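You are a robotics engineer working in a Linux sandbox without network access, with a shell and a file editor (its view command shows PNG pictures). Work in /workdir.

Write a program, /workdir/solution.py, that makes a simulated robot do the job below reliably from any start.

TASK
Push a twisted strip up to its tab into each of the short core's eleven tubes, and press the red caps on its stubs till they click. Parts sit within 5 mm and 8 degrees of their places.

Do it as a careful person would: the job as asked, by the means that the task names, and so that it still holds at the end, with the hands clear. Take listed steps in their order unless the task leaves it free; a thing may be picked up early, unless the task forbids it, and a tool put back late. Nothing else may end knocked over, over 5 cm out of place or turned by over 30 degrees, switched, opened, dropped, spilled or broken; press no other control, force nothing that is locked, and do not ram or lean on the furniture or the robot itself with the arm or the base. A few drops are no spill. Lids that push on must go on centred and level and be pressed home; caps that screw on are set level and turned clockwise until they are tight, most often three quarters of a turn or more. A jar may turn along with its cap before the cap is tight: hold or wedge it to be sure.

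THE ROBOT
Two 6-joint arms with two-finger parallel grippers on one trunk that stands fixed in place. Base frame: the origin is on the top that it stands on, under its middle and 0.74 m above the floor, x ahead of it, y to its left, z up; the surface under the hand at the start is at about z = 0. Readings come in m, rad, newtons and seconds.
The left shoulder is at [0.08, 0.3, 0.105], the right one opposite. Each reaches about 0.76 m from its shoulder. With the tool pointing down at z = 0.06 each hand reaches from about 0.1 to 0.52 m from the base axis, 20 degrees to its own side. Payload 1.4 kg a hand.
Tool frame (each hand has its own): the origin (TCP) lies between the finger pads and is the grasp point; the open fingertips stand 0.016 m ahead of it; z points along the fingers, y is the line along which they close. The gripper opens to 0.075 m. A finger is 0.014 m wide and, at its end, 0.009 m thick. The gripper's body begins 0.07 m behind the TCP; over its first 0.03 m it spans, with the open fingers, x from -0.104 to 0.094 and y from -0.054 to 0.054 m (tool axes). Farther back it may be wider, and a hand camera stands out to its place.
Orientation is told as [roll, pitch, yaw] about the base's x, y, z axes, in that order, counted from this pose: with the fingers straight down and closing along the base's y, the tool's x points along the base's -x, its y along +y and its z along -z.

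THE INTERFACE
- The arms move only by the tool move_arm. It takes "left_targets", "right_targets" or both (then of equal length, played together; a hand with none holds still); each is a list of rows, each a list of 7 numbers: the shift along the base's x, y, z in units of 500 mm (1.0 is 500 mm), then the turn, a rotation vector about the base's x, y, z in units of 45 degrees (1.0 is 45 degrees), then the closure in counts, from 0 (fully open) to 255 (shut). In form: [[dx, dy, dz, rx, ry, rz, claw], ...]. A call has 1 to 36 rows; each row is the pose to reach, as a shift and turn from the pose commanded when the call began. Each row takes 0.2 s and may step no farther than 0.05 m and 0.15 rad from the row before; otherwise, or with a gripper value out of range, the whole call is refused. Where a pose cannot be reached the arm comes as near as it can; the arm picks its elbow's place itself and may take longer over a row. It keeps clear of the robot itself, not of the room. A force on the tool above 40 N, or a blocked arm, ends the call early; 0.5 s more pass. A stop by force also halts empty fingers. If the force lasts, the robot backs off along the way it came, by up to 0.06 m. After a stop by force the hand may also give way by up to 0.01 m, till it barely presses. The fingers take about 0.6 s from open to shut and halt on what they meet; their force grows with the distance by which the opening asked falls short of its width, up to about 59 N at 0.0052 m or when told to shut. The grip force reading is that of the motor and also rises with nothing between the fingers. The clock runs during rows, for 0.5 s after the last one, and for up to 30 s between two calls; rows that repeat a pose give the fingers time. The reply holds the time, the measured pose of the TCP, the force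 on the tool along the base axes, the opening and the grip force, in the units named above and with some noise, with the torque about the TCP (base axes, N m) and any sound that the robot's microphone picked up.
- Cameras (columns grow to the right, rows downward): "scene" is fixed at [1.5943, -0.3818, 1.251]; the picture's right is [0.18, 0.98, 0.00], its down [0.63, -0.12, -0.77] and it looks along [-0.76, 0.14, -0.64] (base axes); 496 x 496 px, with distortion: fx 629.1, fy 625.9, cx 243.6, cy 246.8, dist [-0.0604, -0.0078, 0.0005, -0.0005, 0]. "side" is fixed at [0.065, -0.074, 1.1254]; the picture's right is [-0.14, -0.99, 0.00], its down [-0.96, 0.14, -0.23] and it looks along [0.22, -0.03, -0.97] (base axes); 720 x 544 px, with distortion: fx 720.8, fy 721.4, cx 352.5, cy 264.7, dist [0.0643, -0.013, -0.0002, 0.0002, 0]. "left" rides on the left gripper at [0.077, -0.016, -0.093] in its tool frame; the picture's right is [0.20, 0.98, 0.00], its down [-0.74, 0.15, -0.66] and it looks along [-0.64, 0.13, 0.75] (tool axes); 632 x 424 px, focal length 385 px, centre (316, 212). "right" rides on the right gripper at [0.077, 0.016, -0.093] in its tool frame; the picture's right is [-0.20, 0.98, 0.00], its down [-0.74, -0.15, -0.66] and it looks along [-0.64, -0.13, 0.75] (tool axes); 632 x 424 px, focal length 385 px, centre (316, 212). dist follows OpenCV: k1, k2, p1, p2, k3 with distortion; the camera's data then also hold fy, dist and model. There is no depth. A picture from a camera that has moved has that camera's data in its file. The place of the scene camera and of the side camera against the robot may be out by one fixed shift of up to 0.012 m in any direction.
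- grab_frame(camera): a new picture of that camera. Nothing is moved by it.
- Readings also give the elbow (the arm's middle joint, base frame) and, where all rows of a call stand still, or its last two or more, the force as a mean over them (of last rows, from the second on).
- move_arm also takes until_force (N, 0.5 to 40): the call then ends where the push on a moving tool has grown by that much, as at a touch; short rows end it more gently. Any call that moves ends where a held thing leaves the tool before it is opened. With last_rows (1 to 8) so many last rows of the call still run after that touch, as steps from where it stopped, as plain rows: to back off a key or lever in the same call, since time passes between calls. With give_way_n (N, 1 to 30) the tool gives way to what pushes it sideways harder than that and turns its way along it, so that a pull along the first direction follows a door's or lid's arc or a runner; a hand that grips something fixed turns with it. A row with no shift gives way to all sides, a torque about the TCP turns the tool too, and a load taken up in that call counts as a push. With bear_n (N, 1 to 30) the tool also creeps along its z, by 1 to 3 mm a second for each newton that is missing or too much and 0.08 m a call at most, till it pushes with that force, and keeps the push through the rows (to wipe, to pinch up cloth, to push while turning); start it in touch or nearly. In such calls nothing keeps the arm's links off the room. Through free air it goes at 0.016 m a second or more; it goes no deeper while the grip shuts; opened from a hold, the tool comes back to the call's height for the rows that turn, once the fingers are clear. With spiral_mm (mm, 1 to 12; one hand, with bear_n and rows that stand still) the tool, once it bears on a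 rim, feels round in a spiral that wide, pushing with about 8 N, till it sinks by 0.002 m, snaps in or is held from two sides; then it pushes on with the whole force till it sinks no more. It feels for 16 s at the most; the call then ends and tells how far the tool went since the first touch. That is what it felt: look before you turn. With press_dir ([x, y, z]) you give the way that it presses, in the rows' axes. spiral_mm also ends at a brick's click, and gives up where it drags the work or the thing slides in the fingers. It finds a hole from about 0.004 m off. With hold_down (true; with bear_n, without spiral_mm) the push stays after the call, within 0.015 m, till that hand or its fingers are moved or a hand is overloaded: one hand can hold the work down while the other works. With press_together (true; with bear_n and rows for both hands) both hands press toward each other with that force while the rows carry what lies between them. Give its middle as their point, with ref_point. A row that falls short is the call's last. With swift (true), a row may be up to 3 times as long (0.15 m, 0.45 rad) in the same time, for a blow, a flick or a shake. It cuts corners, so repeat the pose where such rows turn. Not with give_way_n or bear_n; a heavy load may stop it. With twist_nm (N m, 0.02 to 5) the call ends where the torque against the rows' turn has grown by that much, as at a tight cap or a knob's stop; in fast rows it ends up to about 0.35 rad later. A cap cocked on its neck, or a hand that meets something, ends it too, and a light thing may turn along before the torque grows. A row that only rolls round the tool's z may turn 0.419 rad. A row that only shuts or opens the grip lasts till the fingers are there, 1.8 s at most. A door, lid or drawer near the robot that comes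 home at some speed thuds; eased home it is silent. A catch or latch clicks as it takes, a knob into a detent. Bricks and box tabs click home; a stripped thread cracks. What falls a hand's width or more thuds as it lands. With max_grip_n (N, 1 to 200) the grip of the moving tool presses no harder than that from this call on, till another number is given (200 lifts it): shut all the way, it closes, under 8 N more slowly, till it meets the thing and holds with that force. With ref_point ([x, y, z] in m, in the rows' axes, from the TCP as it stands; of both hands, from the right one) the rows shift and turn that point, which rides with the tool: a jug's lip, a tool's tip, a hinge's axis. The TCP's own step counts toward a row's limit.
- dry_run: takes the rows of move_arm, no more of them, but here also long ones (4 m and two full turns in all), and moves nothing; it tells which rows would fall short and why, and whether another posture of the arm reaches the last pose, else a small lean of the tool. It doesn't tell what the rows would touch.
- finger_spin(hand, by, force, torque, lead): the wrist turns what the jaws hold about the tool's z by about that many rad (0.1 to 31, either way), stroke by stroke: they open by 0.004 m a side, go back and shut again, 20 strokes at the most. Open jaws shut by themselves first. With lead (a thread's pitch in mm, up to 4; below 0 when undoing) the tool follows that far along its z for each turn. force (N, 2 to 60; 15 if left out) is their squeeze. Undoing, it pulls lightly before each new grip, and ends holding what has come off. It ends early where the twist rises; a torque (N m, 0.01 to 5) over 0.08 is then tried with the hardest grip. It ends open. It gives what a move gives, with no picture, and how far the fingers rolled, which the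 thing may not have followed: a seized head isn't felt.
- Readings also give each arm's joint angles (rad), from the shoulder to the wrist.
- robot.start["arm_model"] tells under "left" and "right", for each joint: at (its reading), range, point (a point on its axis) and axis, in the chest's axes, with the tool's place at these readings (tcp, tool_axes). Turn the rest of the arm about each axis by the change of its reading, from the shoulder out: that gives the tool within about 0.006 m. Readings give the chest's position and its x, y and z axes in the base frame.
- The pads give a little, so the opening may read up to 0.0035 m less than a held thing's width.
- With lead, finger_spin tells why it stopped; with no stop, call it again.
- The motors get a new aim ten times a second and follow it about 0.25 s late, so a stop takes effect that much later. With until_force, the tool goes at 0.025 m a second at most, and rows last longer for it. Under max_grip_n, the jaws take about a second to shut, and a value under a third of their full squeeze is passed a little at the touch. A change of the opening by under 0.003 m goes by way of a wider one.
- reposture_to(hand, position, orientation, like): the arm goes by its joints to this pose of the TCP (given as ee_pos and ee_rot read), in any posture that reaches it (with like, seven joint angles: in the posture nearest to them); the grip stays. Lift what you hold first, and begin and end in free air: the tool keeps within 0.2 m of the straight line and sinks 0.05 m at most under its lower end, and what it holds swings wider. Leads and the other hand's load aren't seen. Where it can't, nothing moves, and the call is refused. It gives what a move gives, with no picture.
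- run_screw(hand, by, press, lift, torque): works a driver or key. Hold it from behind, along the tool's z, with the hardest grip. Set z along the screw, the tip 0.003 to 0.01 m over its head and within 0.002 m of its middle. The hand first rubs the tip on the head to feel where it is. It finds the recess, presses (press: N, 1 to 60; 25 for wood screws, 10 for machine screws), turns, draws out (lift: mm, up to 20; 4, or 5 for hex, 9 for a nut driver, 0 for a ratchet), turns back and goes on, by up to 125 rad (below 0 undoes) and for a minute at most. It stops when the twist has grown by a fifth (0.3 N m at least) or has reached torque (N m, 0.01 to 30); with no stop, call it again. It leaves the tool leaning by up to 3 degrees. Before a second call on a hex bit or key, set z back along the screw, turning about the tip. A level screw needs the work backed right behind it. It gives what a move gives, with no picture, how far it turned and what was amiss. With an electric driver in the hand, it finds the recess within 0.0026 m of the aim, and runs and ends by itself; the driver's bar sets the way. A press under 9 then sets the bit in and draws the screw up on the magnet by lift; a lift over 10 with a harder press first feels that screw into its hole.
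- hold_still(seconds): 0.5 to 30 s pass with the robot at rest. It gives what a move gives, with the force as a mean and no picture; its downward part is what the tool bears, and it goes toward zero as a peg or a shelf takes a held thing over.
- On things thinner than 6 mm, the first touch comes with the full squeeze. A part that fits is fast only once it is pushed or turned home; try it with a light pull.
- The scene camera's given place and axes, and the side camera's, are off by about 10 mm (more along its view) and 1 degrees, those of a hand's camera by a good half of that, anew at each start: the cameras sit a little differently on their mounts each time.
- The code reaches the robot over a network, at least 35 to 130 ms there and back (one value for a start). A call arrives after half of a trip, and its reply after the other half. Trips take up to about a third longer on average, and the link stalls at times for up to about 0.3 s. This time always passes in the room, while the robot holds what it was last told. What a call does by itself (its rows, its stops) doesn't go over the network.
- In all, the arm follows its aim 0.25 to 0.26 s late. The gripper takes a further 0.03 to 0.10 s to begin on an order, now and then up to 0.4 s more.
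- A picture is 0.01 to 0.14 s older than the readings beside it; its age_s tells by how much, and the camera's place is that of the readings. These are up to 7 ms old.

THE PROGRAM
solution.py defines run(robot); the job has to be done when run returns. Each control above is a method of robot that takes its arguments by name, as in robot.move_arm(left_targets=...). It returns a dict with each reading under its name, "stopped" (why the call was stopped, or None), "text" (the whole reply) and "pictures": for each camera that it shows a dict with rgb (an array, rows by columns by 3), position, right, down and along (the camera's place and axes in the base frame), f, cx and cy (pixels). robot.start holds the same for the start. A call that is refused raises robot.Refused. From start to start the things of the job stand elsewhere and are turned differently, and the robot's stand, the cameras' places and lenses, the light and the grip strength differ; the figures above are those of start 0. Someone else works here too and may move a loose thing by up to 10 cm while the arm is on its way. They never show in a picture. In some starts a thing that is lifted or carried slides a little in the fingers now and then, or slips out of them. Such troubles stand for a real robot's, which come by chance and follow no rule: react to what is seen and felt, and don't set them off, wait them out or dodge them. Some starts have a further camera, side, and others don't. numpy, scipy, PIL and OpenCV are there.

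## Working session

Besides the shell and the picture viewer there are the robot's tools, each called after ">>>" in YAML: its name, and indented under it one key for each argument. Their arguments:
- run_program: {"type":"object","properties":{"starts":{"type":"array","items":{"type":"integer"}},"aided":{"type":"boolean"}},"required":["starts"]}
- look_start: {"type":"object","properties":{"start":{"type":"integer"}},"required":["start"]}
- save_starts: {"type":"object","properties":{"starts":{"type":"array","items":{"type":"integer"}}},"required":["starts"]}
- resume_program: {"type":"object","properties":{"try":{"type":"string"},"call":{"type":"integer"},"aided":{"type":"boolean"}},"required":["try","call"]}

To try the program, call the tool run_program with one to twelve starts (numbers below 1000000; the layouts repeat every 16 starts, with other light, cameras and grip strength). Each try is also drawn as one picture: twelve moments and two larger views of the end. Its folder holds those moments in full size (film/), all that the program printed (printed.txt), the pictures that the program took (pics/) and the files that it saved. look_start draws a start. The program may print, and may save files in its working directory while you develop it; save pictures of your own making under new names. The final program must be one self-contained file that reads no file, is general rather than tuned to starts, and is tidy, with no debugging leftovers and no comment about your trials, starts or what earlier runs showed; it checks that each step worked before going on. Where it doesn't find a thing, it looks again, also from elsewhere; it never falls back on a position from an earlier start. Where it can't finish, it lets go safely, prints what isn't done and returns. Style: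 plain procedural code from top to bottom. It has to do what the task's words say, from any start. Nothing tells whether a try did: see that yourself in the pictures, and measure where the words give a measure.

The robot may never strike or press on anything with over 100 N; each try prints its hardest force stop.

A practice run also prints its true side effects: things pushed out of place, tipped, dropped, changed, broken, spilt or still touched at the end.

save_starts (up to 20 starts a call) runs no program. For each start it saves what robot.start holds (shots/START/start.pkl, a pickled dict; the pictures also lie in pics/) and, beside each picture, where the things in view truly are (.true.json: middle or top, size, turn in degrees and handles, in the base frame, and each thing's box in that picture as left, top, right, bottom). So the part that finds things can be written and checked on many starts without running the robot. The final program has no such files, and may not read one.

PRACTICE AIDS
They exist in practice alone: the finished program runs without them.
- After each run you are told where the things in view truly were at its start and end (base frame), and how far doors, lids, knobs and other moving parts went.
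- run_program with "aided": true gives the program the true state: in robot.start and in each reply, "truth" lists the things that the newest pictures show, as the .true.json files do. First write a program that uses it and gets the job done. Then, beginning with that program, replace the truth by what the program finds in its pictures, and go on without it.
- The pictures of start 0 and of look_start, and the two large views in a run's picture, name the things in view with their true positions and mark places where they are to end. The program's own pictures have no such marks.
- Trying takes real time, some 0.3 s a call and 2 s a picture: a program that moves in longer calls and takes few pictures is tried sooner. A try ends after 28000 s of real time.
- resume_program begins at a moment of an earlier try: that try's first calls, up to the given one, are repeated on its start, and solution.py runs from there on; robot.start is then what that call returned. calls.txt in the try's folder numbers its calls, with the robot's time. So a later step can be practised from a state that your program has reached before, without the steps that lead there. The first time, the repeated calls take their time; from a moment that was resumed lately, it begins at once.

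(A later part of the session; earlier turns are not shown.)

```bash
cd /workdir/dev; cat p5_move.py p6_find.py
```

```text
# ---------------------------------------------------------------- clearance

LINK_BALLS = 13


def hand_balls(h, opening):
    """Balls (x, y, z, radius with margin) in the tool frame that fill the fingers and the hand."""
    balls = []
    for t in (0, 0.08, 0.17, 0.28, 0.4, 0.55, 0.75, 1):
        back, thick, z = -0.006 - 0.091 * t, 0.003 + 0.026 * t, FINGER_TIP - (FINGER_TIP + 0.058) * t
        for x in np.linspace(back, 0.008, 3 + int(5 * t)):
            balls += [(x, side * (opening / 2 + y), z, 0.008 * t) for side in (1, -1) for y in (0, thick)]
    balls += [(x, y, -0.083, 0.022) for x in np.linspace(-0.088, 0, 5) for y in np.linspace(-0.04, 0.04, 4)]
    balls += [(-0.044, 0, -0.12, 0.04), (0.01, 0, -0.12, 0.028), (0.05, 0, -0.12, 0.028),
              (0.09, -0.018 * SIDE[h], -0.115, 0.034)]
    return np.array(balls)


def arm_balls(h, q, opening):
    """The same in the room, with what the hand holds and, last, the links from the upper arm on."""
    T, (shoulder, elbow, wrist, centre) = arm_chain(h, q)
    hand = hand_balls(h, opening)
    held = W["held"][h]
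    if held is not None:
        hand = np.vstack([hand, np.c_[apply(held["grip"], held["shape"]), np.zeros(len(held["shape"]))]])
    outward = -rot(EZ * q[0]) @ rot(EY * q[1:4].sum()) @ EX
    links = [(*p, 0.045) for p in np.r_[np.linspace(shoulder, elbow, 6)[2:], np.linspace(elbow, wrist, 6)]]
    links += [(*centre, 0.06), (*(centre + 0.055 * outward), 0.05), (*(wrist + 0.03 * outward), 0.06)]
    return np.vstack([np.c_[apply(T, hand[:, :3]), hand[:, 3]], links])


def fixed_distance(X):
    """From the core, the racks, the leaflet, the wall and the robot's column."""
    Y = apply(inv(core_pose()), X) + EZ * TUBE_Z
    d = abs(Y[:, None] - FIXTURES.mean(2)) - np.ptp(FIXTURES, axis=2) / 2
    fixtures = np.linalg.norm(np.maximum(d, 0), axis=2) + np.minimum(d.max(2), 0)
    leaflet = np.maximum.reduce([(0.165 - Y[:, 0]) * 0.82 + Y[:, 2] * 0.57, abs(Y[:, 1]) - 0.25, Y[:, 2] - 0.28])
    column = np.hypot(X[:, 0], X[:, 1]) - 0.055
    feet = np.maximum(np.hypot(X[:, 0] - 0.05, abs(X[:, 1]) - 0.3) - 0.06, X[:, 2] - 0.13)
    return np.minimum.reduce([fixtures.min(1), leaflet, WALL - Y[:, 1], column, feet])


def obstacles(h, ignore=()):
    """What arm h must keep clear of beside the fixtures: loose parts, fitted ones, the other arm."""
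    points = [np.array([[9.0, 9.0, 9.0]])]
    for parts, shape in ((W["strips"], STRIP_SHAPE), (W["caps"], CAP_SHAPE), (W["fitted"], STRIP_SHAPE)):
        points += [apply(part["T"], shape) for part in parts if not any(part is p for p in ignore)]
    return cKDTree(np.vstack(points)), big(arm_balls(OTHER[h], joints(OTHER[h]), opening_of(OTHER[h])))


def big(balls):
    """The large balls and a fourth of the small ones."""
    return balls[(balls[:, 3] > 0.004) | (np.arange(len(balls)) % 4 == 0)]


def clearances(h, q, opening, around):
    """The arm's least distances from the table, fixtures and itself, from parts and from the other arm."""
    balls, (parts, other) = arm_balls(h, q, opening), around
    X, r = balls[:, :3], balls[:, 3]
    arms = cdist(X, other[:, :3]) - r[:, None] - other[:, 3]
    fixed = np.minimum(fixed_distance(X), X[:, 2])
    fixed[:-LINK_BALLS] = np.minimum(fixed[:-LINK_BALLS], cdist(X[:-LINK_BALLS], X[-LINK_BALLS:][:4]).min(1) - 0.032)
    return np.array([np.min(fixed - r), np.min(parts.query(X)[0] - r), arms.min()])


def in_range(q, margin=0.03):
    return q is not None and np.all(q > Q_LOW + margin) and np.all(q < Q_HIGH - margin) and q[2] > 0.55


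# ---------------------------------------------------------------- moving

def call(control, **arguments):
    W["reply"] = getattr(W["robot"], control)(**arguments)
    return W["reply"]


def joints(h):
    return ik(h, read_pose(h)) + offsets(h)


def tool_pose(h):
    return fk(h, joints(h))


def opening_of(h):
    return W["reply"][h + "_opening"]


def play(h, path, opening=None, contact=False, **options):
    """Run the arm through joint angles. Returns why it ended early, or None.

    Rows count from the measured pose, so that repeating a goal corrects the arm's lag;
    after a move in contact they count from the pose that was commanded.
    """
    start = read_pose(h) if W["aim"][h] is None else W["aim"][h]
    aims, rows = [fk(h, q - offsets(h)) for q in path], []
    for A, width in zip(aims, np.broadcast_to(opening, len(aims))):
        if width is not None:
            W["claw"][h] = float(np.clip(255 * (1 - width / FULL_OPENING), 0, 255))
        rows.append([*(2 * (A - start)[:3, 3]), *(rotvec(A[:3, :3] @ start[:3, :3].T) / (45 * DEG)), W["claw"][h]])
    reply = call("move_arm", **{h + "_targets": rows}, **options)
    trouble = reply["stopped"] or ("out of reach" if "out of reach" in reply["text"] else None)
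    W["aim"][h] = aims[-1] if contact and not trouble else None
    return trouble


def commanded(h):
    return joints(h) if W["aim"][h] is None else ik(h, W["aim"][h]) + offsets(h)


def line(h, A, B, step):
    """Joint angles along the straight way between two tool poses."""
    d = gap(A, B)
    n = int(max(np.linalg.norm(d[:3]) / step, np.linalg.norm(d[3:]) / (4 * step))) + 1
    return [ik(h, nudge(A, d * k / n)) for k in range(1, n + 1)]


def move(h, T, step=0.025, rest=0, **options):
    """Move the tool straight to a pose."""
    path = line(h, fk(h, commanded(h)), T, step)
    if any(q is None for q in path) or len(path) > 30:
        return "out of reach"
    return play(h, path + path[-1:] * rest, **options)


def settle(h, T, within=0.0008):
    """Take out the arm's lag; a turn counts by what it does a strip's length away."""
    for _ in range(3):
        d = gap(tool_pose(h), T)
        if max(np.linalg.norm(d[:3]), 0.1 * np.linalg.norm(d[3:])) < within:
            break
        move(h, T)


def set_down(h, T, up, press):
    """Come down to a pose along `up`. If something is met just short of it, stay there without pressing."""
    above = shifted(T, 0.015 * up)
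    if move(h, above, 0.015):
        return False
    settle(h, above, 0.0012)
    move(h, shifted(T, -press * up), 0.006, contact=True)
    miss = (tool_pose(h) - T)[:3, 3]
    high, aside = miss @ up, miss - (miss @ up) * up
    dbg("down", high * 1000, aside * 1000, W["reply"][h + "_wrist_force"])  #DBG
    if high > 0.008 or np.linalg.norm(aside) > 0.006:
        return False
    return not move(h, shifted(T, (high + 0.0005) * up - aside), contact=True)


def grip(h, opening, **options):
    return play(h, [commanded(h)] * 2, opening, **options)


def sweep(h, a, b):
    """Joint angles from a to b, in steps that fit a row."""
    n = int(max(abs(b - a).max() / 0.11, 1))
    while True:
        path = np.linspace(a, b, n + 1)
        poses = [fk(h, q) for q in path]
        steps = np.array([gap(A, B) for A, B in zip(poses, poses[1:])])
        if np.linalg.norm(steps[:, :3], axis=1).max() < 0.042 and np.linalg.norm(steps[:, 3:], axis=1).max() < 0.135:
            return list(path[1:])
        n += 1 + n // 6


def route(h, goal):
    """A free way to the goal, by one more posture if need be; None if none is found."""
    around, start = obstacles(h), commanded(h)
    ends = np.minimum(*(clearances(h, q, opening_of(h), around) for q in (start, goal)))
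    margins = np.minimum(ends - 0.002, (0.02, 0.02, 0.025))
    vias = [(start + goal) / 2, rest_joints(h)]
    vias += list((start + goal) / 2 + (0, -0.2, -0.1, 0, 0, 0)
                 + W["random"].normal(size=(150, 6)) * (0.3, 0.25, 0.3, 0.3, 0.3, 0.3))
    for via in sorted(vias, key=lambda q: np.linalg.norm(q - start) + np.linalg.norm(q - goal)):
        if in_range(via) and np.all(clearances(h, via, opening_of(h), around) > margins):
            path = sweep(h, start, via) + sweep(h, via, goal)
            if all(np.all(clearances(h, q, opening_of(h), around) > margins) for q in path):
                return path
    return None


def rest_joints(h):
    return np.array([0.0, -0.45, 1.55, 1.4, 0.0, 0.0])


def travel(h, goal, opening=None, make_way=True):
    """Go to a posture through free air; the other arm makes way if it must. True on arrival."""
    if make_way and clearances(h, goal, FULL_OPENING, obstacles(h))[2] < 0.02:
        park(OTHER[h])
    path = route(h, goal)
    if path is None and make_way and park(OTHER[h]):
        path = route(h, goal)
    if path is None:
        return False
    path.append(goal)
    return not any(play(h, path[k:k + 36], opening) for k in range(0, len(path), 36))


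def make_room(h, way):
    """Park the other arm if it is near any of these tool poses."""
    around = obstacles(h)
    if any(clearances(h, ik(h, T), FULL_OPENING, around)[2] < 0.015 for T in way):
        park(OTHER[h])


def park(h):
    return abs(joints(h) - rest_joints(h)).max() > 0.05 and travel(h, rest_joints(h), make_way=False)


# ---------------------------------------------------------------- looking

def look(h):
    """Take a picture with this hand's camera; what either arm hides is masked."""
    picture = W["robot"].grab_frame(camera=h)["pictures"][h]
    view = make_view(h, picture, opening_of(h))
    hidden = np.zeros(view["grey"].shape, np.uint8)
    for part in hand_parts(opening_of(OTHER[h])):
        cover(view, hidden, apply(tool_pose(OTHER[h]), part))
    for *p, r in arm_balls(OTHER[h], joints(OTHER[h]), 0):
        depth = apply(inv(view["T"]), p)[2]
        if r > 0.025 and depth > r:
            centre = np.round(project(view, p)).astype(int).tolist()
            cv2.circle(hidden, centre, int(0.9 * r * view["f"] / depth), 1, -1)
    view["free"] *= 1 - cv2.dilate(hidden, np.ones((5, 5)))
    return view


def blank_view(h):
    """A view in the tool's frame with the fingers' mask, to judge what a pose would show."""
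    view = {"T": mount(h), "f": 385.0, "centre": np.array([316.0, 212.0])}
    hidden = np.ones((424, 632), np.uint8)
    hidden[1:-1, 1:-1] = 0
    for part in hand_parts(FULL_OPENING):
        cover(view, hidden, part)
    view["free"] = 1 - cv2.dilate(hidden, np.ones((31, 31))).astype(np.float32)
    return view


def shown(view, T, X, blockers):
    """Which points the camera would see with the tool at T, past some balls."""
    Y = apply(inv(T), X)
    seen = (sample(view["free"], project(view, Y)) > 0.99) & (apply(inv(view["T"]), Y)[:, 2] > 0.05)
    eye = apply(T, view["T"][:3, 3])
    rays, centres = X - eye, blockers[:, :3] - eye
    t = np.clip(rays @ centres.T / np.sum(rays ** 2, 1)[:, None], 0, 1)
    return seen & np.all(np.linalg.norm(t[..., None] * rays[:, None] - centres, axis=2) > blockers[:, 3] + 0.003, 1)


def viewpoints(h, X, weights, eyes, penalties=0.0, way=None):
    """Free postures that show points X from one of the given eyes, the best first.

    The other arm is reckoned with only if its way is given, as tool poses; else it can make room.
    """
    view, (parts, other), rng, now = blank_view(h), obstacles(h), W["random"], joints(h)
    middle = np.average(X, 0, weights)
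    options = []
    for eye, penalty in zip(eyes, np.broadcast_to(penalties, len(eyes))):
        ahead = unit(middle - eye)
        right = unit(np.cross(ahead, (0.01, 0.002, 1)))
        aimed = np.c_[right, np.cross(ahead, right), ahead]
        for turn in np.arange(12) * 30 * DEG + rng.uniform(0, 30 * DEG):
            off_centre = rot((rng.uniform(-0.4, 0), rng.uniform(-0.2, 0.2), 0))
            T = pose(aimed @ rot(EZ * turn) @ off_centre, eye) @ inv(view["T"])
            q = ik(h, T) if T[2, 3] > 0.04 else None
            if in_range(q, 0.06):
                share = np.average(shown(view, T, X, other if way else other[:0]), 0, weights)
                options.append((penalty - share + 0.015 * np.linalg.norm(q - now), q))
    other = np.vstack([other] + [big(arm_balls(OTHER[h], ik(OTHER[h], T), 0.02)) for T in way or ()])
    for _, q in sorted(options, key=lambda o: o[0]):
        if np.all(clearances(h, q, FULL_OPENING, (parts, other)) > (0.02, 0.02, 0.025 if way else -9)):
            yield q


def eyes_round(point, distances, bearings, elevations, count=60):
    """Random places round a point, within ranges of distance, bearing and elevation (degrees)."""
    d, b, e = (W["random"].uniform(*sorted(span), count) for span in (distances, bearings, elevations))
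    return point + d[:, None] * np.c_[np.cos(e * DEG) * np.cos(b * DEG), np.cos(e * DEG) * np.sin(b * DEG),
                                      np.sin(e * DEG)]


def go_to_see(h, X, eyes, weights=None, penalties=0.0, way=None):
    """Bring an empty hand to the best viewpoint that it can get to. True on arrival."""
    options = itertools.islice(viewpoints(h, X, weights, eyes, penalties, way), 4)
    return any(travel(h, q, FULL_OPENING, make_way=not way) for q in options)


# ---------------------------------------------------------------- finding things

def core_marks():
    x0, x1, y0, y1, z = LABEL
    return np.vstack([MOUTHS, [(x, y, z) for x in (x0, x1) for y in (y0, y1)]])


def eyes_on_core(h, middle, distances):
    return eyes_round(middle, distances, (105 * SIDE[h], 190 * SIDE[h]), (30, 65))


def find_core(h, places):
    """Look at one likely place after another, following up each row of mouths, till the core is seen."""
    places = list(places)
    for _ in range(12):
        middle = places.pop(0)
        places.append(middle)
        if go_to_see(h, middle + 1.25 * MOUTHS, eyes_on_core(h, middle, (0.27, 0.38))):
            view = look(h)
            if sight_core(view, afresh=True):
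                return True
            row = row_of_mouths(view)[1]
            dbg("row", len(row))  #DBG
            if len(row) >= 4:
                places.insert(0, row.mean(0))
    return False


def calibrate(h):
    """Sight the core from the postures about which the calibration knows least."""
    def doubt(q):
        return np.linalg.slogdet(core_spread({"hand": h, "q": q - offsets(h), "T": fk(h, q) @ mount(h)}))[1]

    sightings = 0
    for _ in range(9):
        eyes = eyes_on_core(h, core_pose()[:3, 3], (0.16, 0.33))
        options = list(itertools.islice(viewpoints(h, apply(core_pose(), core_marks()), None, eyes), 25))
        if options and travel(h, max(options, key=doubt), FULL_OPENING):
            view = look(h)
            sightings += sight_core(view, afresh=True) or sight_core(view)
        if sightings == 5:
            break
    return sightings >= 3


def mat_points():
    """A grid over the mat, where parts may lie."""
    grid = apply(core_pose(), [(x, y, 0.01 - TUBE_Z) for x in np.arange(-0.29, 0.18, 0.03)
                               for y in np.arange(-0.57, 0.58, 0.03)])
    return np.array([p for p in grid if on_mat(p) and p[0] > 0.08 and fixed_distance(p[None] + 0.03 * EZ)[0] > 0.005])


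def look_round(h):
    view = look(h)
    map_strips(view)
    map_caps(view)
    return view


def scan(h, X, weights=None, distances=(0.27, 0.36)):
    """Look down on some points and bring the map up to date."""
    eyes = eyes_round(np.average(X, 0, weights), distances, (0, 360), (55, 90))
    return look_round(h) if go_to_see(h, X, eyes, weights) else None


def survey(X):
    """Scan points patch by patch, from left to right."""
    unseen = np.ones(len(X))
    for _ in range(14):
        if np.sum(unseen > 0.3) <= 0.02 * len(X):
            break
        edge = np.percentile(X[unseen > 0.3, 1], 96)
        patch = (unseen > 0.3) & (X[:, 1] > edge - 0.2)
        h = "left" if X[patch, 1].mean() > 0 else "right"
        view = scan(h, X[patch], unseen[patch])
        unseen[patch] *= 0.7
        if view is not None:
            unseen[sample(cv2.erode(view["free"], np.ones((25, 25))), project(view, X)) > 0.99] = 0


def search_near(p, radius=0.17):
    X = mat_points()
    survey(X[np.linalg.norm((X - p)[:, :2], axis=1) < radius])
```

```bash
cd /workdir/dev; cat p7_strips.py p8_insert.py
```

```text
# ---------------------------------------------------------------- taking parts up and laying them down

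def holds(h):
    """Whether the shut fingers read otherwise than they do when empty."""
    opening, force = W["empty"][h]
    return opening_of(h) > opening + 0.0003 or W["reply"][h + "_grip_force"] > force + 4


def forget(parts, part):
    parts[:] = [p for p in parts if p is not part]


def close_up(h, part, shape, facing):
    """Look at a part from just above, if possible with the hand turned as it will take it."""
    X, view, around = apply(part["T"], shape), blank_view(h), obstacles(h)
    turn = heading(facing @ pose(DOWN))
    part.update(whole=False, support=0)
    for yaw, pitch, ahead, height in itertools.product((0, -20, 20), (0, 12), (0.05, 0.035), (0.075, 0.06, 0.09)):
        R = rot(EZ * (turn + yaw * DEG)) @ DOWN @ rot(-EY * pitch * DEG)
        T = pose(R, part["T"][:3, 3] - R @ (-ahead, 0, height))
        q = ik(h, T)
        if (in_range(q) and shown(view, T, X, around[1][:0]).all()
                and np.all(clearances(h, q, FULL_OPENING, around)[:2] > 0.012) and travel(h, q, FULL_OPENING)):
            view = look_round(h)
            dbg("close", part["whole"], part.get("support"), part["T"][:3, 3], heading(part["T"]) / DEG, roll_of(part["T"]) / DEG, show=(view, dbg_parts()))  #DBG
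            break
    if not part["whole"]:
        view = scan(h, X, distances=(0.18, 0.26))
        dbg("scan", part["whole"], part.get("support"), part["T"][:3, 3], heading(part["T"]) / DEG, roll_of(part["T"]) / DEG, show=(view, dbg_parts()))  #DBG


def is_clear(h, tool, up, opening, around, margin):
    """Whether the hand can come down to a grasp, shut and rise again."""
    qs = [ik(h, shifted(tool, d)) for d in (0 * up, 0.015 * up, 0.04 * up, 0.04 * up + 0.04 * EZ)]
    checks = zip(qs + qs[:1], [opening] * 4 + [opening / 3])
    return (all(in_range(q, 0.06) for q in qs)
            and all(np.all(clearances(h, q, o, around)[:2] > (0.001, margin)) for q, o in checks))


def pick(h, grasp, lift):
    """Take a part as planned, `lift` higher than the map has it, and raise it. True if it was taken."""
    tool, up = shifted(grasp["tool"], lift * EZ), grasp["up"]
    if not travel(h, ik(h, shifted(tool, 0.04 * up)), grasp["opening"]):
        return False
    if set_down(h, tool, up, 0.001):
        dbg("at grasp", gap(tool, tool_pose(h)) * SC)  #DBG
        grip(h, 0)
        dbg("shut", opening_of(h), W["reply"][h + "_grip_force"], holds(h), gap(tool, tool_pose(h)) * SC)  #DBG
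        if holds(h):
            W["held"][h] = grasp
            raised = shifted(tool, 0.04 * up)
            play(h, line(h, tool, raised, 0.012) + line(h, raised, shifted(raised, 0.04 * EZ), 0.02))
            return True
        grip(h, grasp["opening"])
    move(h, shifted(tool, 0.05 * up), 0.015)
    return False


def let_go(h, wider=0.032):
    """Open by degrees, so that the fingers steady the part as it settles, and rise."""
    W["held"][h], T = None, fk(h, commanded(h))
    steps = np.arange(0.004, wider + 0.001, 0.004)
    rise = 0.5 * abs(T[2, 1]) * steps
    play(h, [ik(h, shifted(T, z * EZ)) for z in rise], opening_of(h) + steps, contact=True)
    for z in (0.06, 0.035):
        if in_range(ik(h, shifted(T, z * EZ)), 0):
            move(h, shifted(T, z * EZ), 0.015)
            break


def lay_down(h, place, parts):
    """Carry what is held to a place on the mat and leave it there. True if it got there."""
    tool, T = place
    if not (travel(h, ik(h, shifted(tool, 0.06 * EZ))) and set_down(h, tool, EZ, 0.003) and holds(h)):
        return False
    dbg("laid", T[:3, 3], heading(T) / DEG, roll_of(T) / DEG, opening_of(h))  #DBG
    parts.append({"T": T, "support": 0, "whole": False, "fails": W["held"][h]["fails"]})
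    let_go(h)
    return True


def free_spots(shape, around):
    """Poses on the mat before the core where a part would lie in the clear, the roomiest first."""
    spots = []
    for x, y, yaw in W["random"].uniform((0.12, -0.45, -2.2), (core_pose()[0, 3], 0.45, 2.2), (900, 3)):
        S = pose(rot(EZ * yaw), (x, y, 0.012))
        X = apply(S, shape)
        room = np.minimum(around[0].query(X)[0], fixed_distance(X))
        if room.min() > 0.02 and X[:, 0].min() > 0.09 and on_mat(S[:3, 3]) and not by_the_mouths(X):
            spots.append((0.25 * abs(yaw) + 0.3 * abs(y) - 20 * min(room.min(), 0.04) - 10 * min(room[0], 0.06), S))
    return [S for _, S in sorted(spots, key=lambda s: s[0])]


def by_the_mouths(X):
    """Whether any of these points would be hard to get at once the tabs stand out over it."""
    Y = apply(inv(core_pose()), X)
    return bool(np.any((Y[:, 0] > -0.045) & (Y[:, 0] < 0.01) & (abs(Y[:, 1]) < 0.165)))


def resting(h, S, grasp, around):
    """The tool's pose that holds a part just over the mat, turned like S; None if there's no room for it."""
    tool = S @ inv(grasp["grip"])
    lowest = min(apply(S, grasp["shape"])[:, 2].min(), apply(tool, hand_balls(h, 0.008)[:, :3])[:, 2].min())
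    tool = shifted(tool, -lowest * EZ)
    qs = [ik(h, shifted(tool, z * EZ)) for z in (0, 0.012, 0.07)]
    free = all(in_range(q, 0.08) and np.all(clearances(h, q, opening, around)[:2] > (-0.001, 0.004))
               for q, opening in zip(qs, (0.008, 0.04, 0.04)))
    return tool if free else None


# ---------------------------------------------------------------- grasps on strips

TAB_GRIP, READY = -0.063, TIP - SHOULDER + 0.014


def upright(T):
    return unit(EZ - T[:3, 0] * T[2, 0])


def roll_of(T):
    """The tab's lean from upright, about the strip's length."""
    return wrap(np.arctan2(np.cross(upright(T), T[:3, 2]) @ T[:3, 0], upright(T) @ T[:3, 2]), np.pi)


def rolled(T, angle):
    return nudge(T, (0, 0, 0, angle, 0, 0))


def tab_up(grip):
    """The grip with the strip's z toward the hand; a strip looks the same either way up."""
    return rolled(grip, np.pi) if grip[2, 2] > 0 else grip


def hand_over(T, x, depth, tilt=0.0, pitch=0.0, way=1):
    """The tool astride a strip at x, its fingertips `depth` past the axis.

    It tilts about the strip and pitches along it; with way 1 its camera is on the tab's side.
    """
    along = way * T[:3, 0]
    up = rot(T[:3, 0] * tilt) @ upright(T)
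    R = np.c_[-along, np.cross(up, along), -up] @ rot(-EY * pitch)
    return pose(R, apply(T, (x, 0, 0)) - depth * up - R @ (0.001, 0, FINGER_TIP))


def grasp_choices(T, direct):
    """(cost, x, tilt, pitch, way, opening, roll left to the jaws) of grasps on the tab, or on a neck."""
    roll, choices = roll_of(T), []
    for tilt in np.arange(-40, 41, 8) * DEG:
        rest = wrap(roll - tilt, np.pi)
        for pitch, way in itertools.product(np.array([15, 25, 5, 35]) * DEG, (1,) if direct else (1, -1)):
            cost = abs(pitch - 17 * DEG)
            if abs(rest) < 50 * DEG:
                opening = 0.014 + 2 * HALF_TAB * abs(np.sin(rest))
                choices.append((cost + abs(tilt) + 3 * rest ** 2 + 0.2 * (way < 0), TAB_GRIP, tilt, pitch, way, opening, rest))
            if not direct:
                best = np.sign(roll) * max(abs(roll) - 40 * DEG, 0) / 2
                for x, opening in itertools.product(TWIST_START + HALF_TURN * (rest / np.pi % 1 + np.arange(3)), (0.027, 0.02)):
                    if TWIST_START + 0.006 < x < 0.052:
                        choices.append((cost + 2 + 1.5 * abs(tilt - best) + 5 * abs(x) - 55 * opening, x, tilt, pitch, way, opening, 0.0))
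    return sorted(choices)


def strip_grasps(h, T, direct, around, margin):
    """Clear grasps within reach, the best first; the direct ones suit a tube as they are."""
    for cost, x, tilt, pitch, way, opening, rest in grasp_choices(T, direct):
        up = rot(T[:3, 0] * tilt) @ upright(T)
        for depth in (0.007, 0.005, 0.003, 0.001):
            tool = hand_over(T, x, depth, tilt, pitch, way)
            if is_clear(h, tool, up, opening, around, margin):
                yield {"tool": tool, "up": up, "opening": opening, "shape": STRIP_SHAPE,
                       "info": (float(round(x, 3)), round(tilt / DEG), round(pitch / DEG), way, depth, float(round(opening, 3)), round(rest / DEG)),  #DBG
                       "grip": tab_up(inv(tool) @ rolled(T, -rest))}
                break


def in_tube(tube, short):
    """A strip's pose in line with a tube, tab upright, this far short of home."""
    return core_pose() @ pose(p=MOUTHS[tube] - (SHOULDER + short) * EX)


def pushing_pose(tube, short):
    """The shut fingers behind a tab, so that the back of one meets its end."""
    return hand_over(in_tube(tube, short) @ pose(p=0.0025 * EY), TAB_END - 0.007, 0.004, pitch=38 * DEG)


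def squaring_pose(tube, short, roll=0.0):
    return hand_over(in_tube(tube, short), TAB_END + 0.004, 0.005, roll, 36 * DEG)


def checking_pose(tube):
    return hand_over(in_tube(tube, 0.03), TAB_END, -0.045, pitch=12 * DEG)


def seating_way(tube):
    return [pushing_pose(tube, -0.01), pushing_pose(tube, 0.04), checking_pose(tube)]


def can_insert(h, tube, grip=None):
    grip = inv(hand_over(np.eye(4), TAB_GRIP, 0.004, pitch=15 * DEG)) if grip is None else grip
    way = [in_tube(tube, short) @ inv(grip) for short in (READY, 0.015)] + seating_way(tube)
    return all(in_range(ik(h, T), 0.1) for T in way)


def strip_place(h, grasp, takers, around):
    """Where to lay a strip so that one of the takers can get it by the tab: the tool's pose and the strip's."""
    lean = np.arctan2(-grasp["grip"][2, 1], -grasp["grip"][2, 2])
    roll = np.sign(lean) * max(min(2 * abs(lean), 50 * DEG), abs(lean) - 32 * DEG)
    for S in free_spots(SPINE * 1.1, around):
        tool = resting(h, rolled(S, roll), grasp, around)
        lies = [nudge(nudge(S, (0, 0, -0.003, 0, 0, yaw)), (0, 0, 0, side * 55 * DEG, 0, 0)) for yaw in (-0.15, 0.15)
                for side in ((np.sign(roll),) if abs(roll) > 0.3 else (1, -1))]
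        for taker in takers if tool is not None else ():
            if (in_range(ik(taker, hand_over(S, TAB_GRIP, 0, pitch=15 * DEG)), 0.25)
                    and all(next(strip_grasps(taker, L, True, around, 0.008), None) for L in lies)):
                return tool, shifted(rolled(S, roll), -0.003 * EZ)
    return None


def strip_plan(h, strip, tube, direct, margin):
    """A grasp that brings the strip to the tube, or else one with a place to lay it down; or None."""
    around = obstacles(h, [strip])
    takers = [arm for arm in HANDS if can_insert(arm, tube)]
    if direct:
        options = strip_grasps(h, strip["T"], True, around, margin) if h in takers else ()
        return next((g for g in options if can_insert(h, tube, g["grip"])), None)
    for grasp in itertools.islice(strip_grasps(h, strip["T"], False, around, margin), 6):
        place = strip_place(h, grasp, takers, around)
        if place:
            return dict(grasp, place=place)
    return None


def burdened(strip):
    """Whether another strip lies across this one."""
    mine = apply(strip["T"], SPINE)
    for other in W["strips"]:
        d = apply(other["T"], SPINE)[:, None] - mine
        if other is not strip and np.any((np.hypot(d[..., 0], d[..., 1]) < 0.012) & (d[..., 2] > 0.005)):
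            return True
    return False


def in_the_way(strip, tube):
    X = apply(inv(in_tube(tube, 0)) @ strip["T"], STRIP_SHAPE)
    return np.any((X[:, 0] > -0.25) & (X[:, 0] < SHOULDER) & (abs(X[:, 1]) < 0.025) & (X[:, 2] > -0.018))


def soon_shut_in(strip, tube):
    """Whether the strip would be hard to get at with this tube filled."""
    X = apply(strip["T"], SPINE[:9])
    near = abs(apply(inv(in_tube(tube, 0)), X)[:, 1]) < 0.06
    return by_the_mouths(X[near])


def choose_strip(tube):
    """The strip, arm and grasp to go on with. What is in the way comes first, what needs no restaging next."""
    jobs = []
    for strip, h, direct, margin in itertools.product(W["strips"], HANDS, (True, False), (0.003, -0.002)):
        y = strip["T"][1, 3]
        cost = (not direct) + 1.2 * strip["fails"] + 2.5 * burdened(strip) + 1.5 * (margin < 0) - 0.5 * y
        cost += 0.2 * (not strip["whole"]) + 0.1 * (y * SIDE[h] < 0)
        cost -= 4 * in_the_way(strip, tube) + 3 * soon_shut_in(strip, tube)
        if y * SIDE[h] > -0.25 and strip["fails"] < 8:
            jobs.append((cost, strip, h, direct, margin))
    for _, strip, h, direct, margin in sorted(jobs, key=lambda job: job[0]):
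        grasp = strip_plan(h, strip, tube, direct, margin)
        if grasp:
            return strip, h, grasp
    return None


# ---------------------------------------------------------------- pushing strips in

def watch(h, subject, middle, way):
    """Bring the other hand's camera to where it sees some points and the core, clear of h's way."""
    eye, marks = OTHER[h], apply(core_pose(), core_marks())
    X, weights = np.vstack([subject, marks]), np.r_[np.full(len(subject), 45 / len(subject)), np.ones(len(marks))]
    for _ in range(2):
        eyes = eyes_round(middle, (0.17, 0.36), (95 * SIDE[eye], 150 * SIDE[eye]), (20, 55), 130)
        penalties = 1.3 * np.linalg.norm(eyes - middle, axis=1) + np.maximum(0.55 - unit(eyes - middle)[:, 2], 0) / 2
        if go_to_see(eye, X, eyes, weights, penalties, way):
            return True
    return False


def watch_strip(h, tube):
    grip = W["held"][h]["grip"]
    subject = np.vstack([apply(tool_pose(h) @ grip, SPINE[4:]), apply(in_tube(tube, 0), STRIP_RIMS[1])])
    way = [in_tube(tube, short) @ inv(grip) for short in (0.015, 0.07, READY)]
    way = [T for T in way if ik(h, T) is not None] + [tool_pose(h)]
    return watch(h, subject, apply(in_tube(tube, 0.04), (SHOULDER, 0, 0)), way)


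def metal_within(view, T):
    X = apply(T, np.vstack([strip_point(np.linspace(SHOULDER, TIP, 41), s) for s in (-0.7, 0, 0.7)]))
    uv = project(view, X[~in_core(X)])
    return np.sum((sample(view["pure"], uv) - 0.5) * sample(view["free"], uv))


def measure_grip(h):
    """Measure the held strip against the core with the other hand's camera. False if that fails."""
    view, held, tool = look(OTHER[h]), W["held"][h], tool_pose(h)
    sighted = sight_core(view) or sight_core(view, afresh=True)
    prior = tool @ held["grip"]
    pinch = prior @ pose(p=TAB_GRIP * EX)
    J = slopes(lambda d: gap(prior, nudge(pinch, d) @ inv(pinch) @ prior), np.zeros(6))
    cov = J @ np.diag(np.array([0.004, 0.002, 0.004, 3 * DEG, 8 * DEG, 2 * DEG]) ** 2) @ J.T
    guesses = [nudge(pinch, (x, 0, z, 0, pitch * DEG, 0)) @ inv(pinch) @ prior for x, z, pitch in
               itertools.product((0, -0.005, 0.005), (0, -0.004, 0.004), np.arange(-30, 31, 3))]
    guesses.sort(key=lambda T: -metal_within(view, T))
    fits = [fit_outline([view], T, measure_strip, cov, (7, 5, 4, 3, 2, 1.5), prior)[0] for T in [prior] + guesses[:3]]
    T = max(fits, key=lambda T: strip_support(view, T)[0])
    support, possible = strip_support(view, T)
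    dbg("grip", sighted, round(support), possible, gap(pinch, T @ pose(p=TAB_GRIP * EX)) * SC, np.linalg.norm((view["T"] - T)[:3, 3]), show=(view, [T]))  #DBG
    if support < max(0.45 * possible, 40):
        return False
    held["grip"] = inv(tool) @ T
    return True


def strip_offsets(h, tube):
    """How far the held strip is short of home, and how far its tab's end and its tip are off the tube's axis."""
    T = inv(in_tube(tube, 0)) @ tool_pose(h) @ W["held"][h]["grip"]
    return -T[0, 3], *np.linalg.norm(apply(T, SPINE[[0, -1]])[:, 1:], axis=1)


def edge_gap(tool):
    """How far the tool can go along the tubes before its fingers' sloping backs meet the core's edge."""
    low, high = apply(inv(core_pose()) @ tool, [(-0.006, 0, FINGER_TIP), (-0.097, 0, -0.058)])
    return -np.interp(0.0675 - TUBE_Z, (low[2], high[2]), (low[0], high[0]))


def slide(h, tube, short, step, **options):
    """Move the held strip onto the tube's axis, this far short of home. Returns any trouble."""
    goal = in_tube(tube, short) @ inv(W["held"][h]["grip"])
    q = ik(h, goal)
    if not in_range(q) or clearances(h, q, 0.002, obstacles(h))[2] < 0:
        return "no room"
    return move(h, goal, step, **options)


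def line_up(h, tube):
    """Hold the strip just before the mouth and in line with it, as the other camera sees it. True if so."""
    for _ in range(5):
        if not holds(h) or not (measure_grip(h) or watch_strip(h, tube) and measure_grip(h)):
            return False
        short, tab_off, tip_off = strip_offsets(h, tube)
        dbg("off", short * 1000, tab_off * 1000, tip_off * 1000)  #DBG
        if slide(h, tube, READY, 0.01):
            return False
        settle(h, in_tube(tube, READY) @ inv(W["held"][h]["grip"]))
        if max(tab_off, tip_off) < 0.004:
            return True
    return False


def start_strip(h, tube):
    """Guide the held strip into the tube as far as the fingers let it. Returns what is left to go, or None."""
    held = W["held"][h]
    ready = in_tube(tube, READY + 0.006) @ inv(held["grip"])
    if not travel(h, ik(h, shifted(ready, 0.03 * EZ))) or move(h, ready, 0.015) or not watch_strip(h, tube):
        return None
    for _ in range(4):
        if not line_up(h, tube):
            return None
        trouble = slide(h, tube, READY - 0.04, 0.005, until_force=12)
        seen = holds(h) and measure_grip(h)
        short, tab_off, tip_off = strip_offsets(h, tube)
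        dbg("enter", trouble, seen, short * 1000, tab_off * 1000, tip_off * 1000, W["reply"][h + "_wrist_force"])  #DBG
        if seen and short < READY - 0.028 and tip_off < 0.005:
            last = short - edge_gap(in_tube(tube, short) @ inv(held["grip"])) + 0.005
            trouble = slide(h, tube, max(last, 0.012), 0.005, until_force=14)
            short = strip_offsets(h, tube)[0]
            dbg("in", trouble, last * 1000, short * 1000, W["reply"][h + "_wrist_force"])  #DBG
            if short < 0.045:
                return short
        if not holds(h) or move(h, shifted(tool_pose(h), (short - READY - 0.006) * core_pose()[:3, 0]), 0.008):
            return None
    return None


def push_home(h, tube, short):
    """Push a tab with the shut fingers till it stops. Returns how far short of home that was."""
    behind = pushing_pose(tube, short + 0.009)
    if opening_of(h) > 0.02:
        grip(h, 0.014)
    move(h, behind, 0.012)
    grip(h, 0)
    settle(h, behind)
    move(h, pushing_pose(tube, -0.006), 0.004, contact=True)
    felt = apply(inv(in_tube(tube, 0)), [pushing_pose(tube, 0)[:3, 3], tool_pose(h)[:3, 3]])[:, 0] @ (1, -1)
    dbg("pushed", felt * 1000, W["reply"][h + "_wrist_force"], gap(pushing_pose(tube, 0), tool_pose(h)) * SC)  #DBG
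    move(h, pushing_pose(tube, 0.02), 0.008)
    return felt


def square_tab(h, tube, short, roll, bias):
    """Take a tab by its end, turn it upright but for a bias, push it home and let go."""
    opening, tool = 0.012 + 2 * HALF_TAB * abs(np.sin(roll)), squaring_pose(tube, short, bias)
    grip(h, opening)
    move(h, squaring_pose(tube, short + 0.02, bias), 0.02)
    move(h, tool, 0.008)
    settle(h, tool)
    grip(h, 0)
    move(h, squaring_pose(tube, max(short - 0.04, -0.002), bias), 0.004, contact=True)
    dbg("squared", holds(h), W["reply"][h + "_wrist_force"], gap(squaring_pose(tube, 0, bias), tool_pose(h)) * SC)  #DBG
    grip(h, 0.012, contact=True)
    move(h, squaring_pose(tube, short + 0.025, bias), 0.008)


def check_tab(h, tube, most=0.045):
    """Look at a tube from above. Returns how far its strip is short of home and its roll, or None if none is seen."""
    for side in (0, 0.02, -0.02):
        tool = shifted(checking_pose(tube), side * EY)
        near = np.linalg.norm((tool - tool_pose(h))[:3, 3]) < 0.09
        if in_range(ik(h, tool)) and (not move(h, tool) if near else travel(h, ik(h, tool))):
            if opening_of(h) < 0.045:
                grip(h, 0.05)
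            view = look(h)
            sighted = sight_core(view) or sight_core(view, afresh=True)
            T, share = find_tab(view, tube, np.arange(-0.002, most, 0.001))
            dbg("tab", sighted, share, gap(in_tube(tube, 0), T) * SC, true_tab(tube), show=(view, [(T, measure_tab)]))  #DBG
            if sighted and share > 0.55:
                return -gap(in_tube(tube, 0), T)[0], roll_of(T)
    return None


def seat(h, tube, short, roll=0.0):
    """Bring a strip that lies in its tube home, with its tab upright. True once it is seen to be so."""
    W["filled"][tube], bias, pushes = True, 0.0, 0
    if not any(f.get("tube") == tube for f in W["fitted"]):
        W["fitted"].append({"T": in_tube(tube, 0), "tube": tube})
    make_room(h, seating_way(tube))
    for _ in range(6):
        pushing = 0.002 < short < 0.05 and pushes < 2
        pushes = (pushes + 1) * pushing
        if pushing:
            push_home(h, tube, short)
        else:
            square_tab(h, tube, max(short, 0), roll, bias)
        found = check_tab(h, tube, max(short, 0.02) + 0.01)
        if found is None:
            short = 0.02
            continue
        short, roll = found
        if short < 0.0025 and abs(roll) < 4.5 * DEG:
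            return True
        if not pushing:
            bias = np.clip(bias - 0.7 * roll, -0.17, 0.17)
    return False


def fill_tube(h, tube):
    """Put the held strip into a tube. True if it has left the hand that way."""
    short = start_strip(h, tube)
    if short is None:
        return False
    W["held"][h] = None
    grip(h, 0.014)
    W["seated"][tube] = seat(h, tube, short)
    return True


def parts_missing():
    return len(W["strips"]) + W["filled"].sum() < TUBES or len(W["caps"]) + sum(W["capped"]) < len(STUBS)


def take(h, part, parts, shape, grasp, plan):
    """Look closely at a part, plan anew and pick it up. Returns the grasp, or None."""
    part["fails"] += 1
    close_up(h, part, shape * 1.05, grasp["tool"])
    if not part["support"]:
        forget(parts, part)
        if parts_missing():
            search_near(part["T"][:3, 3])
        return None
    plans = (plan(h, part, direct, margin) for margin in (0.003, -0.002) for direct in (True, False))
    grasp = next(filter(None, plans), None) if part["whole"] else None
    dbg("plan", part.get("lift"), grasp and grasp["info"], grasp and "place" in grasp)  #DBG
    if grasp is None or not pick(h, grasp, part["lift"]):
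        return None
    grasp["fails"] = part["fails"] - 1 + 0.3
    forget(parts, part)
    return grasp


def give_up_hold(h, parts, place_for):
    """After a step has failed: lay down what is still held, or look for what has gone."""
    dbg("give up", holds(h), tool_pose(h)[:3, 3])  #DBG
    held = W["held"][h]
    held["fails"] += 1
    for _ in range(3):
        grip(h, 0)
        place = place_for(h, held, HANDS, obstacles(h)) if holds(h) else None
        if place and lay_down(h, place, parts):
            return
    where = (tool_pose(h) @ held["grip"])[:3, 3]
    if holds(h):
        move(h, shifted(tool_pose(h), (0.012 - where[2]) * EZ), 0.01, until_force=10)
    let_go(h)
    search_near(where)


def strip_step(tube):
    """Put a strip into the tube, or lay one ready for it. False if no strip can be had."""
    job = choose_strip(tube)
    if job is None:
        return False
    strip, h, grasp = job
    dbg("chose", tube, h, strip["T"][:3, 3], heading(strip["T"]) / DEG, roll_of(strip["T"]) / DEG, "place" in grasp)  #DBG
    grasp = take(h, strip, W["strips"], STRIP_SHAPE, grasp, lambda h, s, *how: strip_plan(h, s, tube, *how))
    if grasp and not (lay_down(h, grasp["place"], W["strips"]) if "place" in grasp else fill_tube(h, tube)):
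        give_up_hold(h, W["strips"], strip_place)
    return True
```

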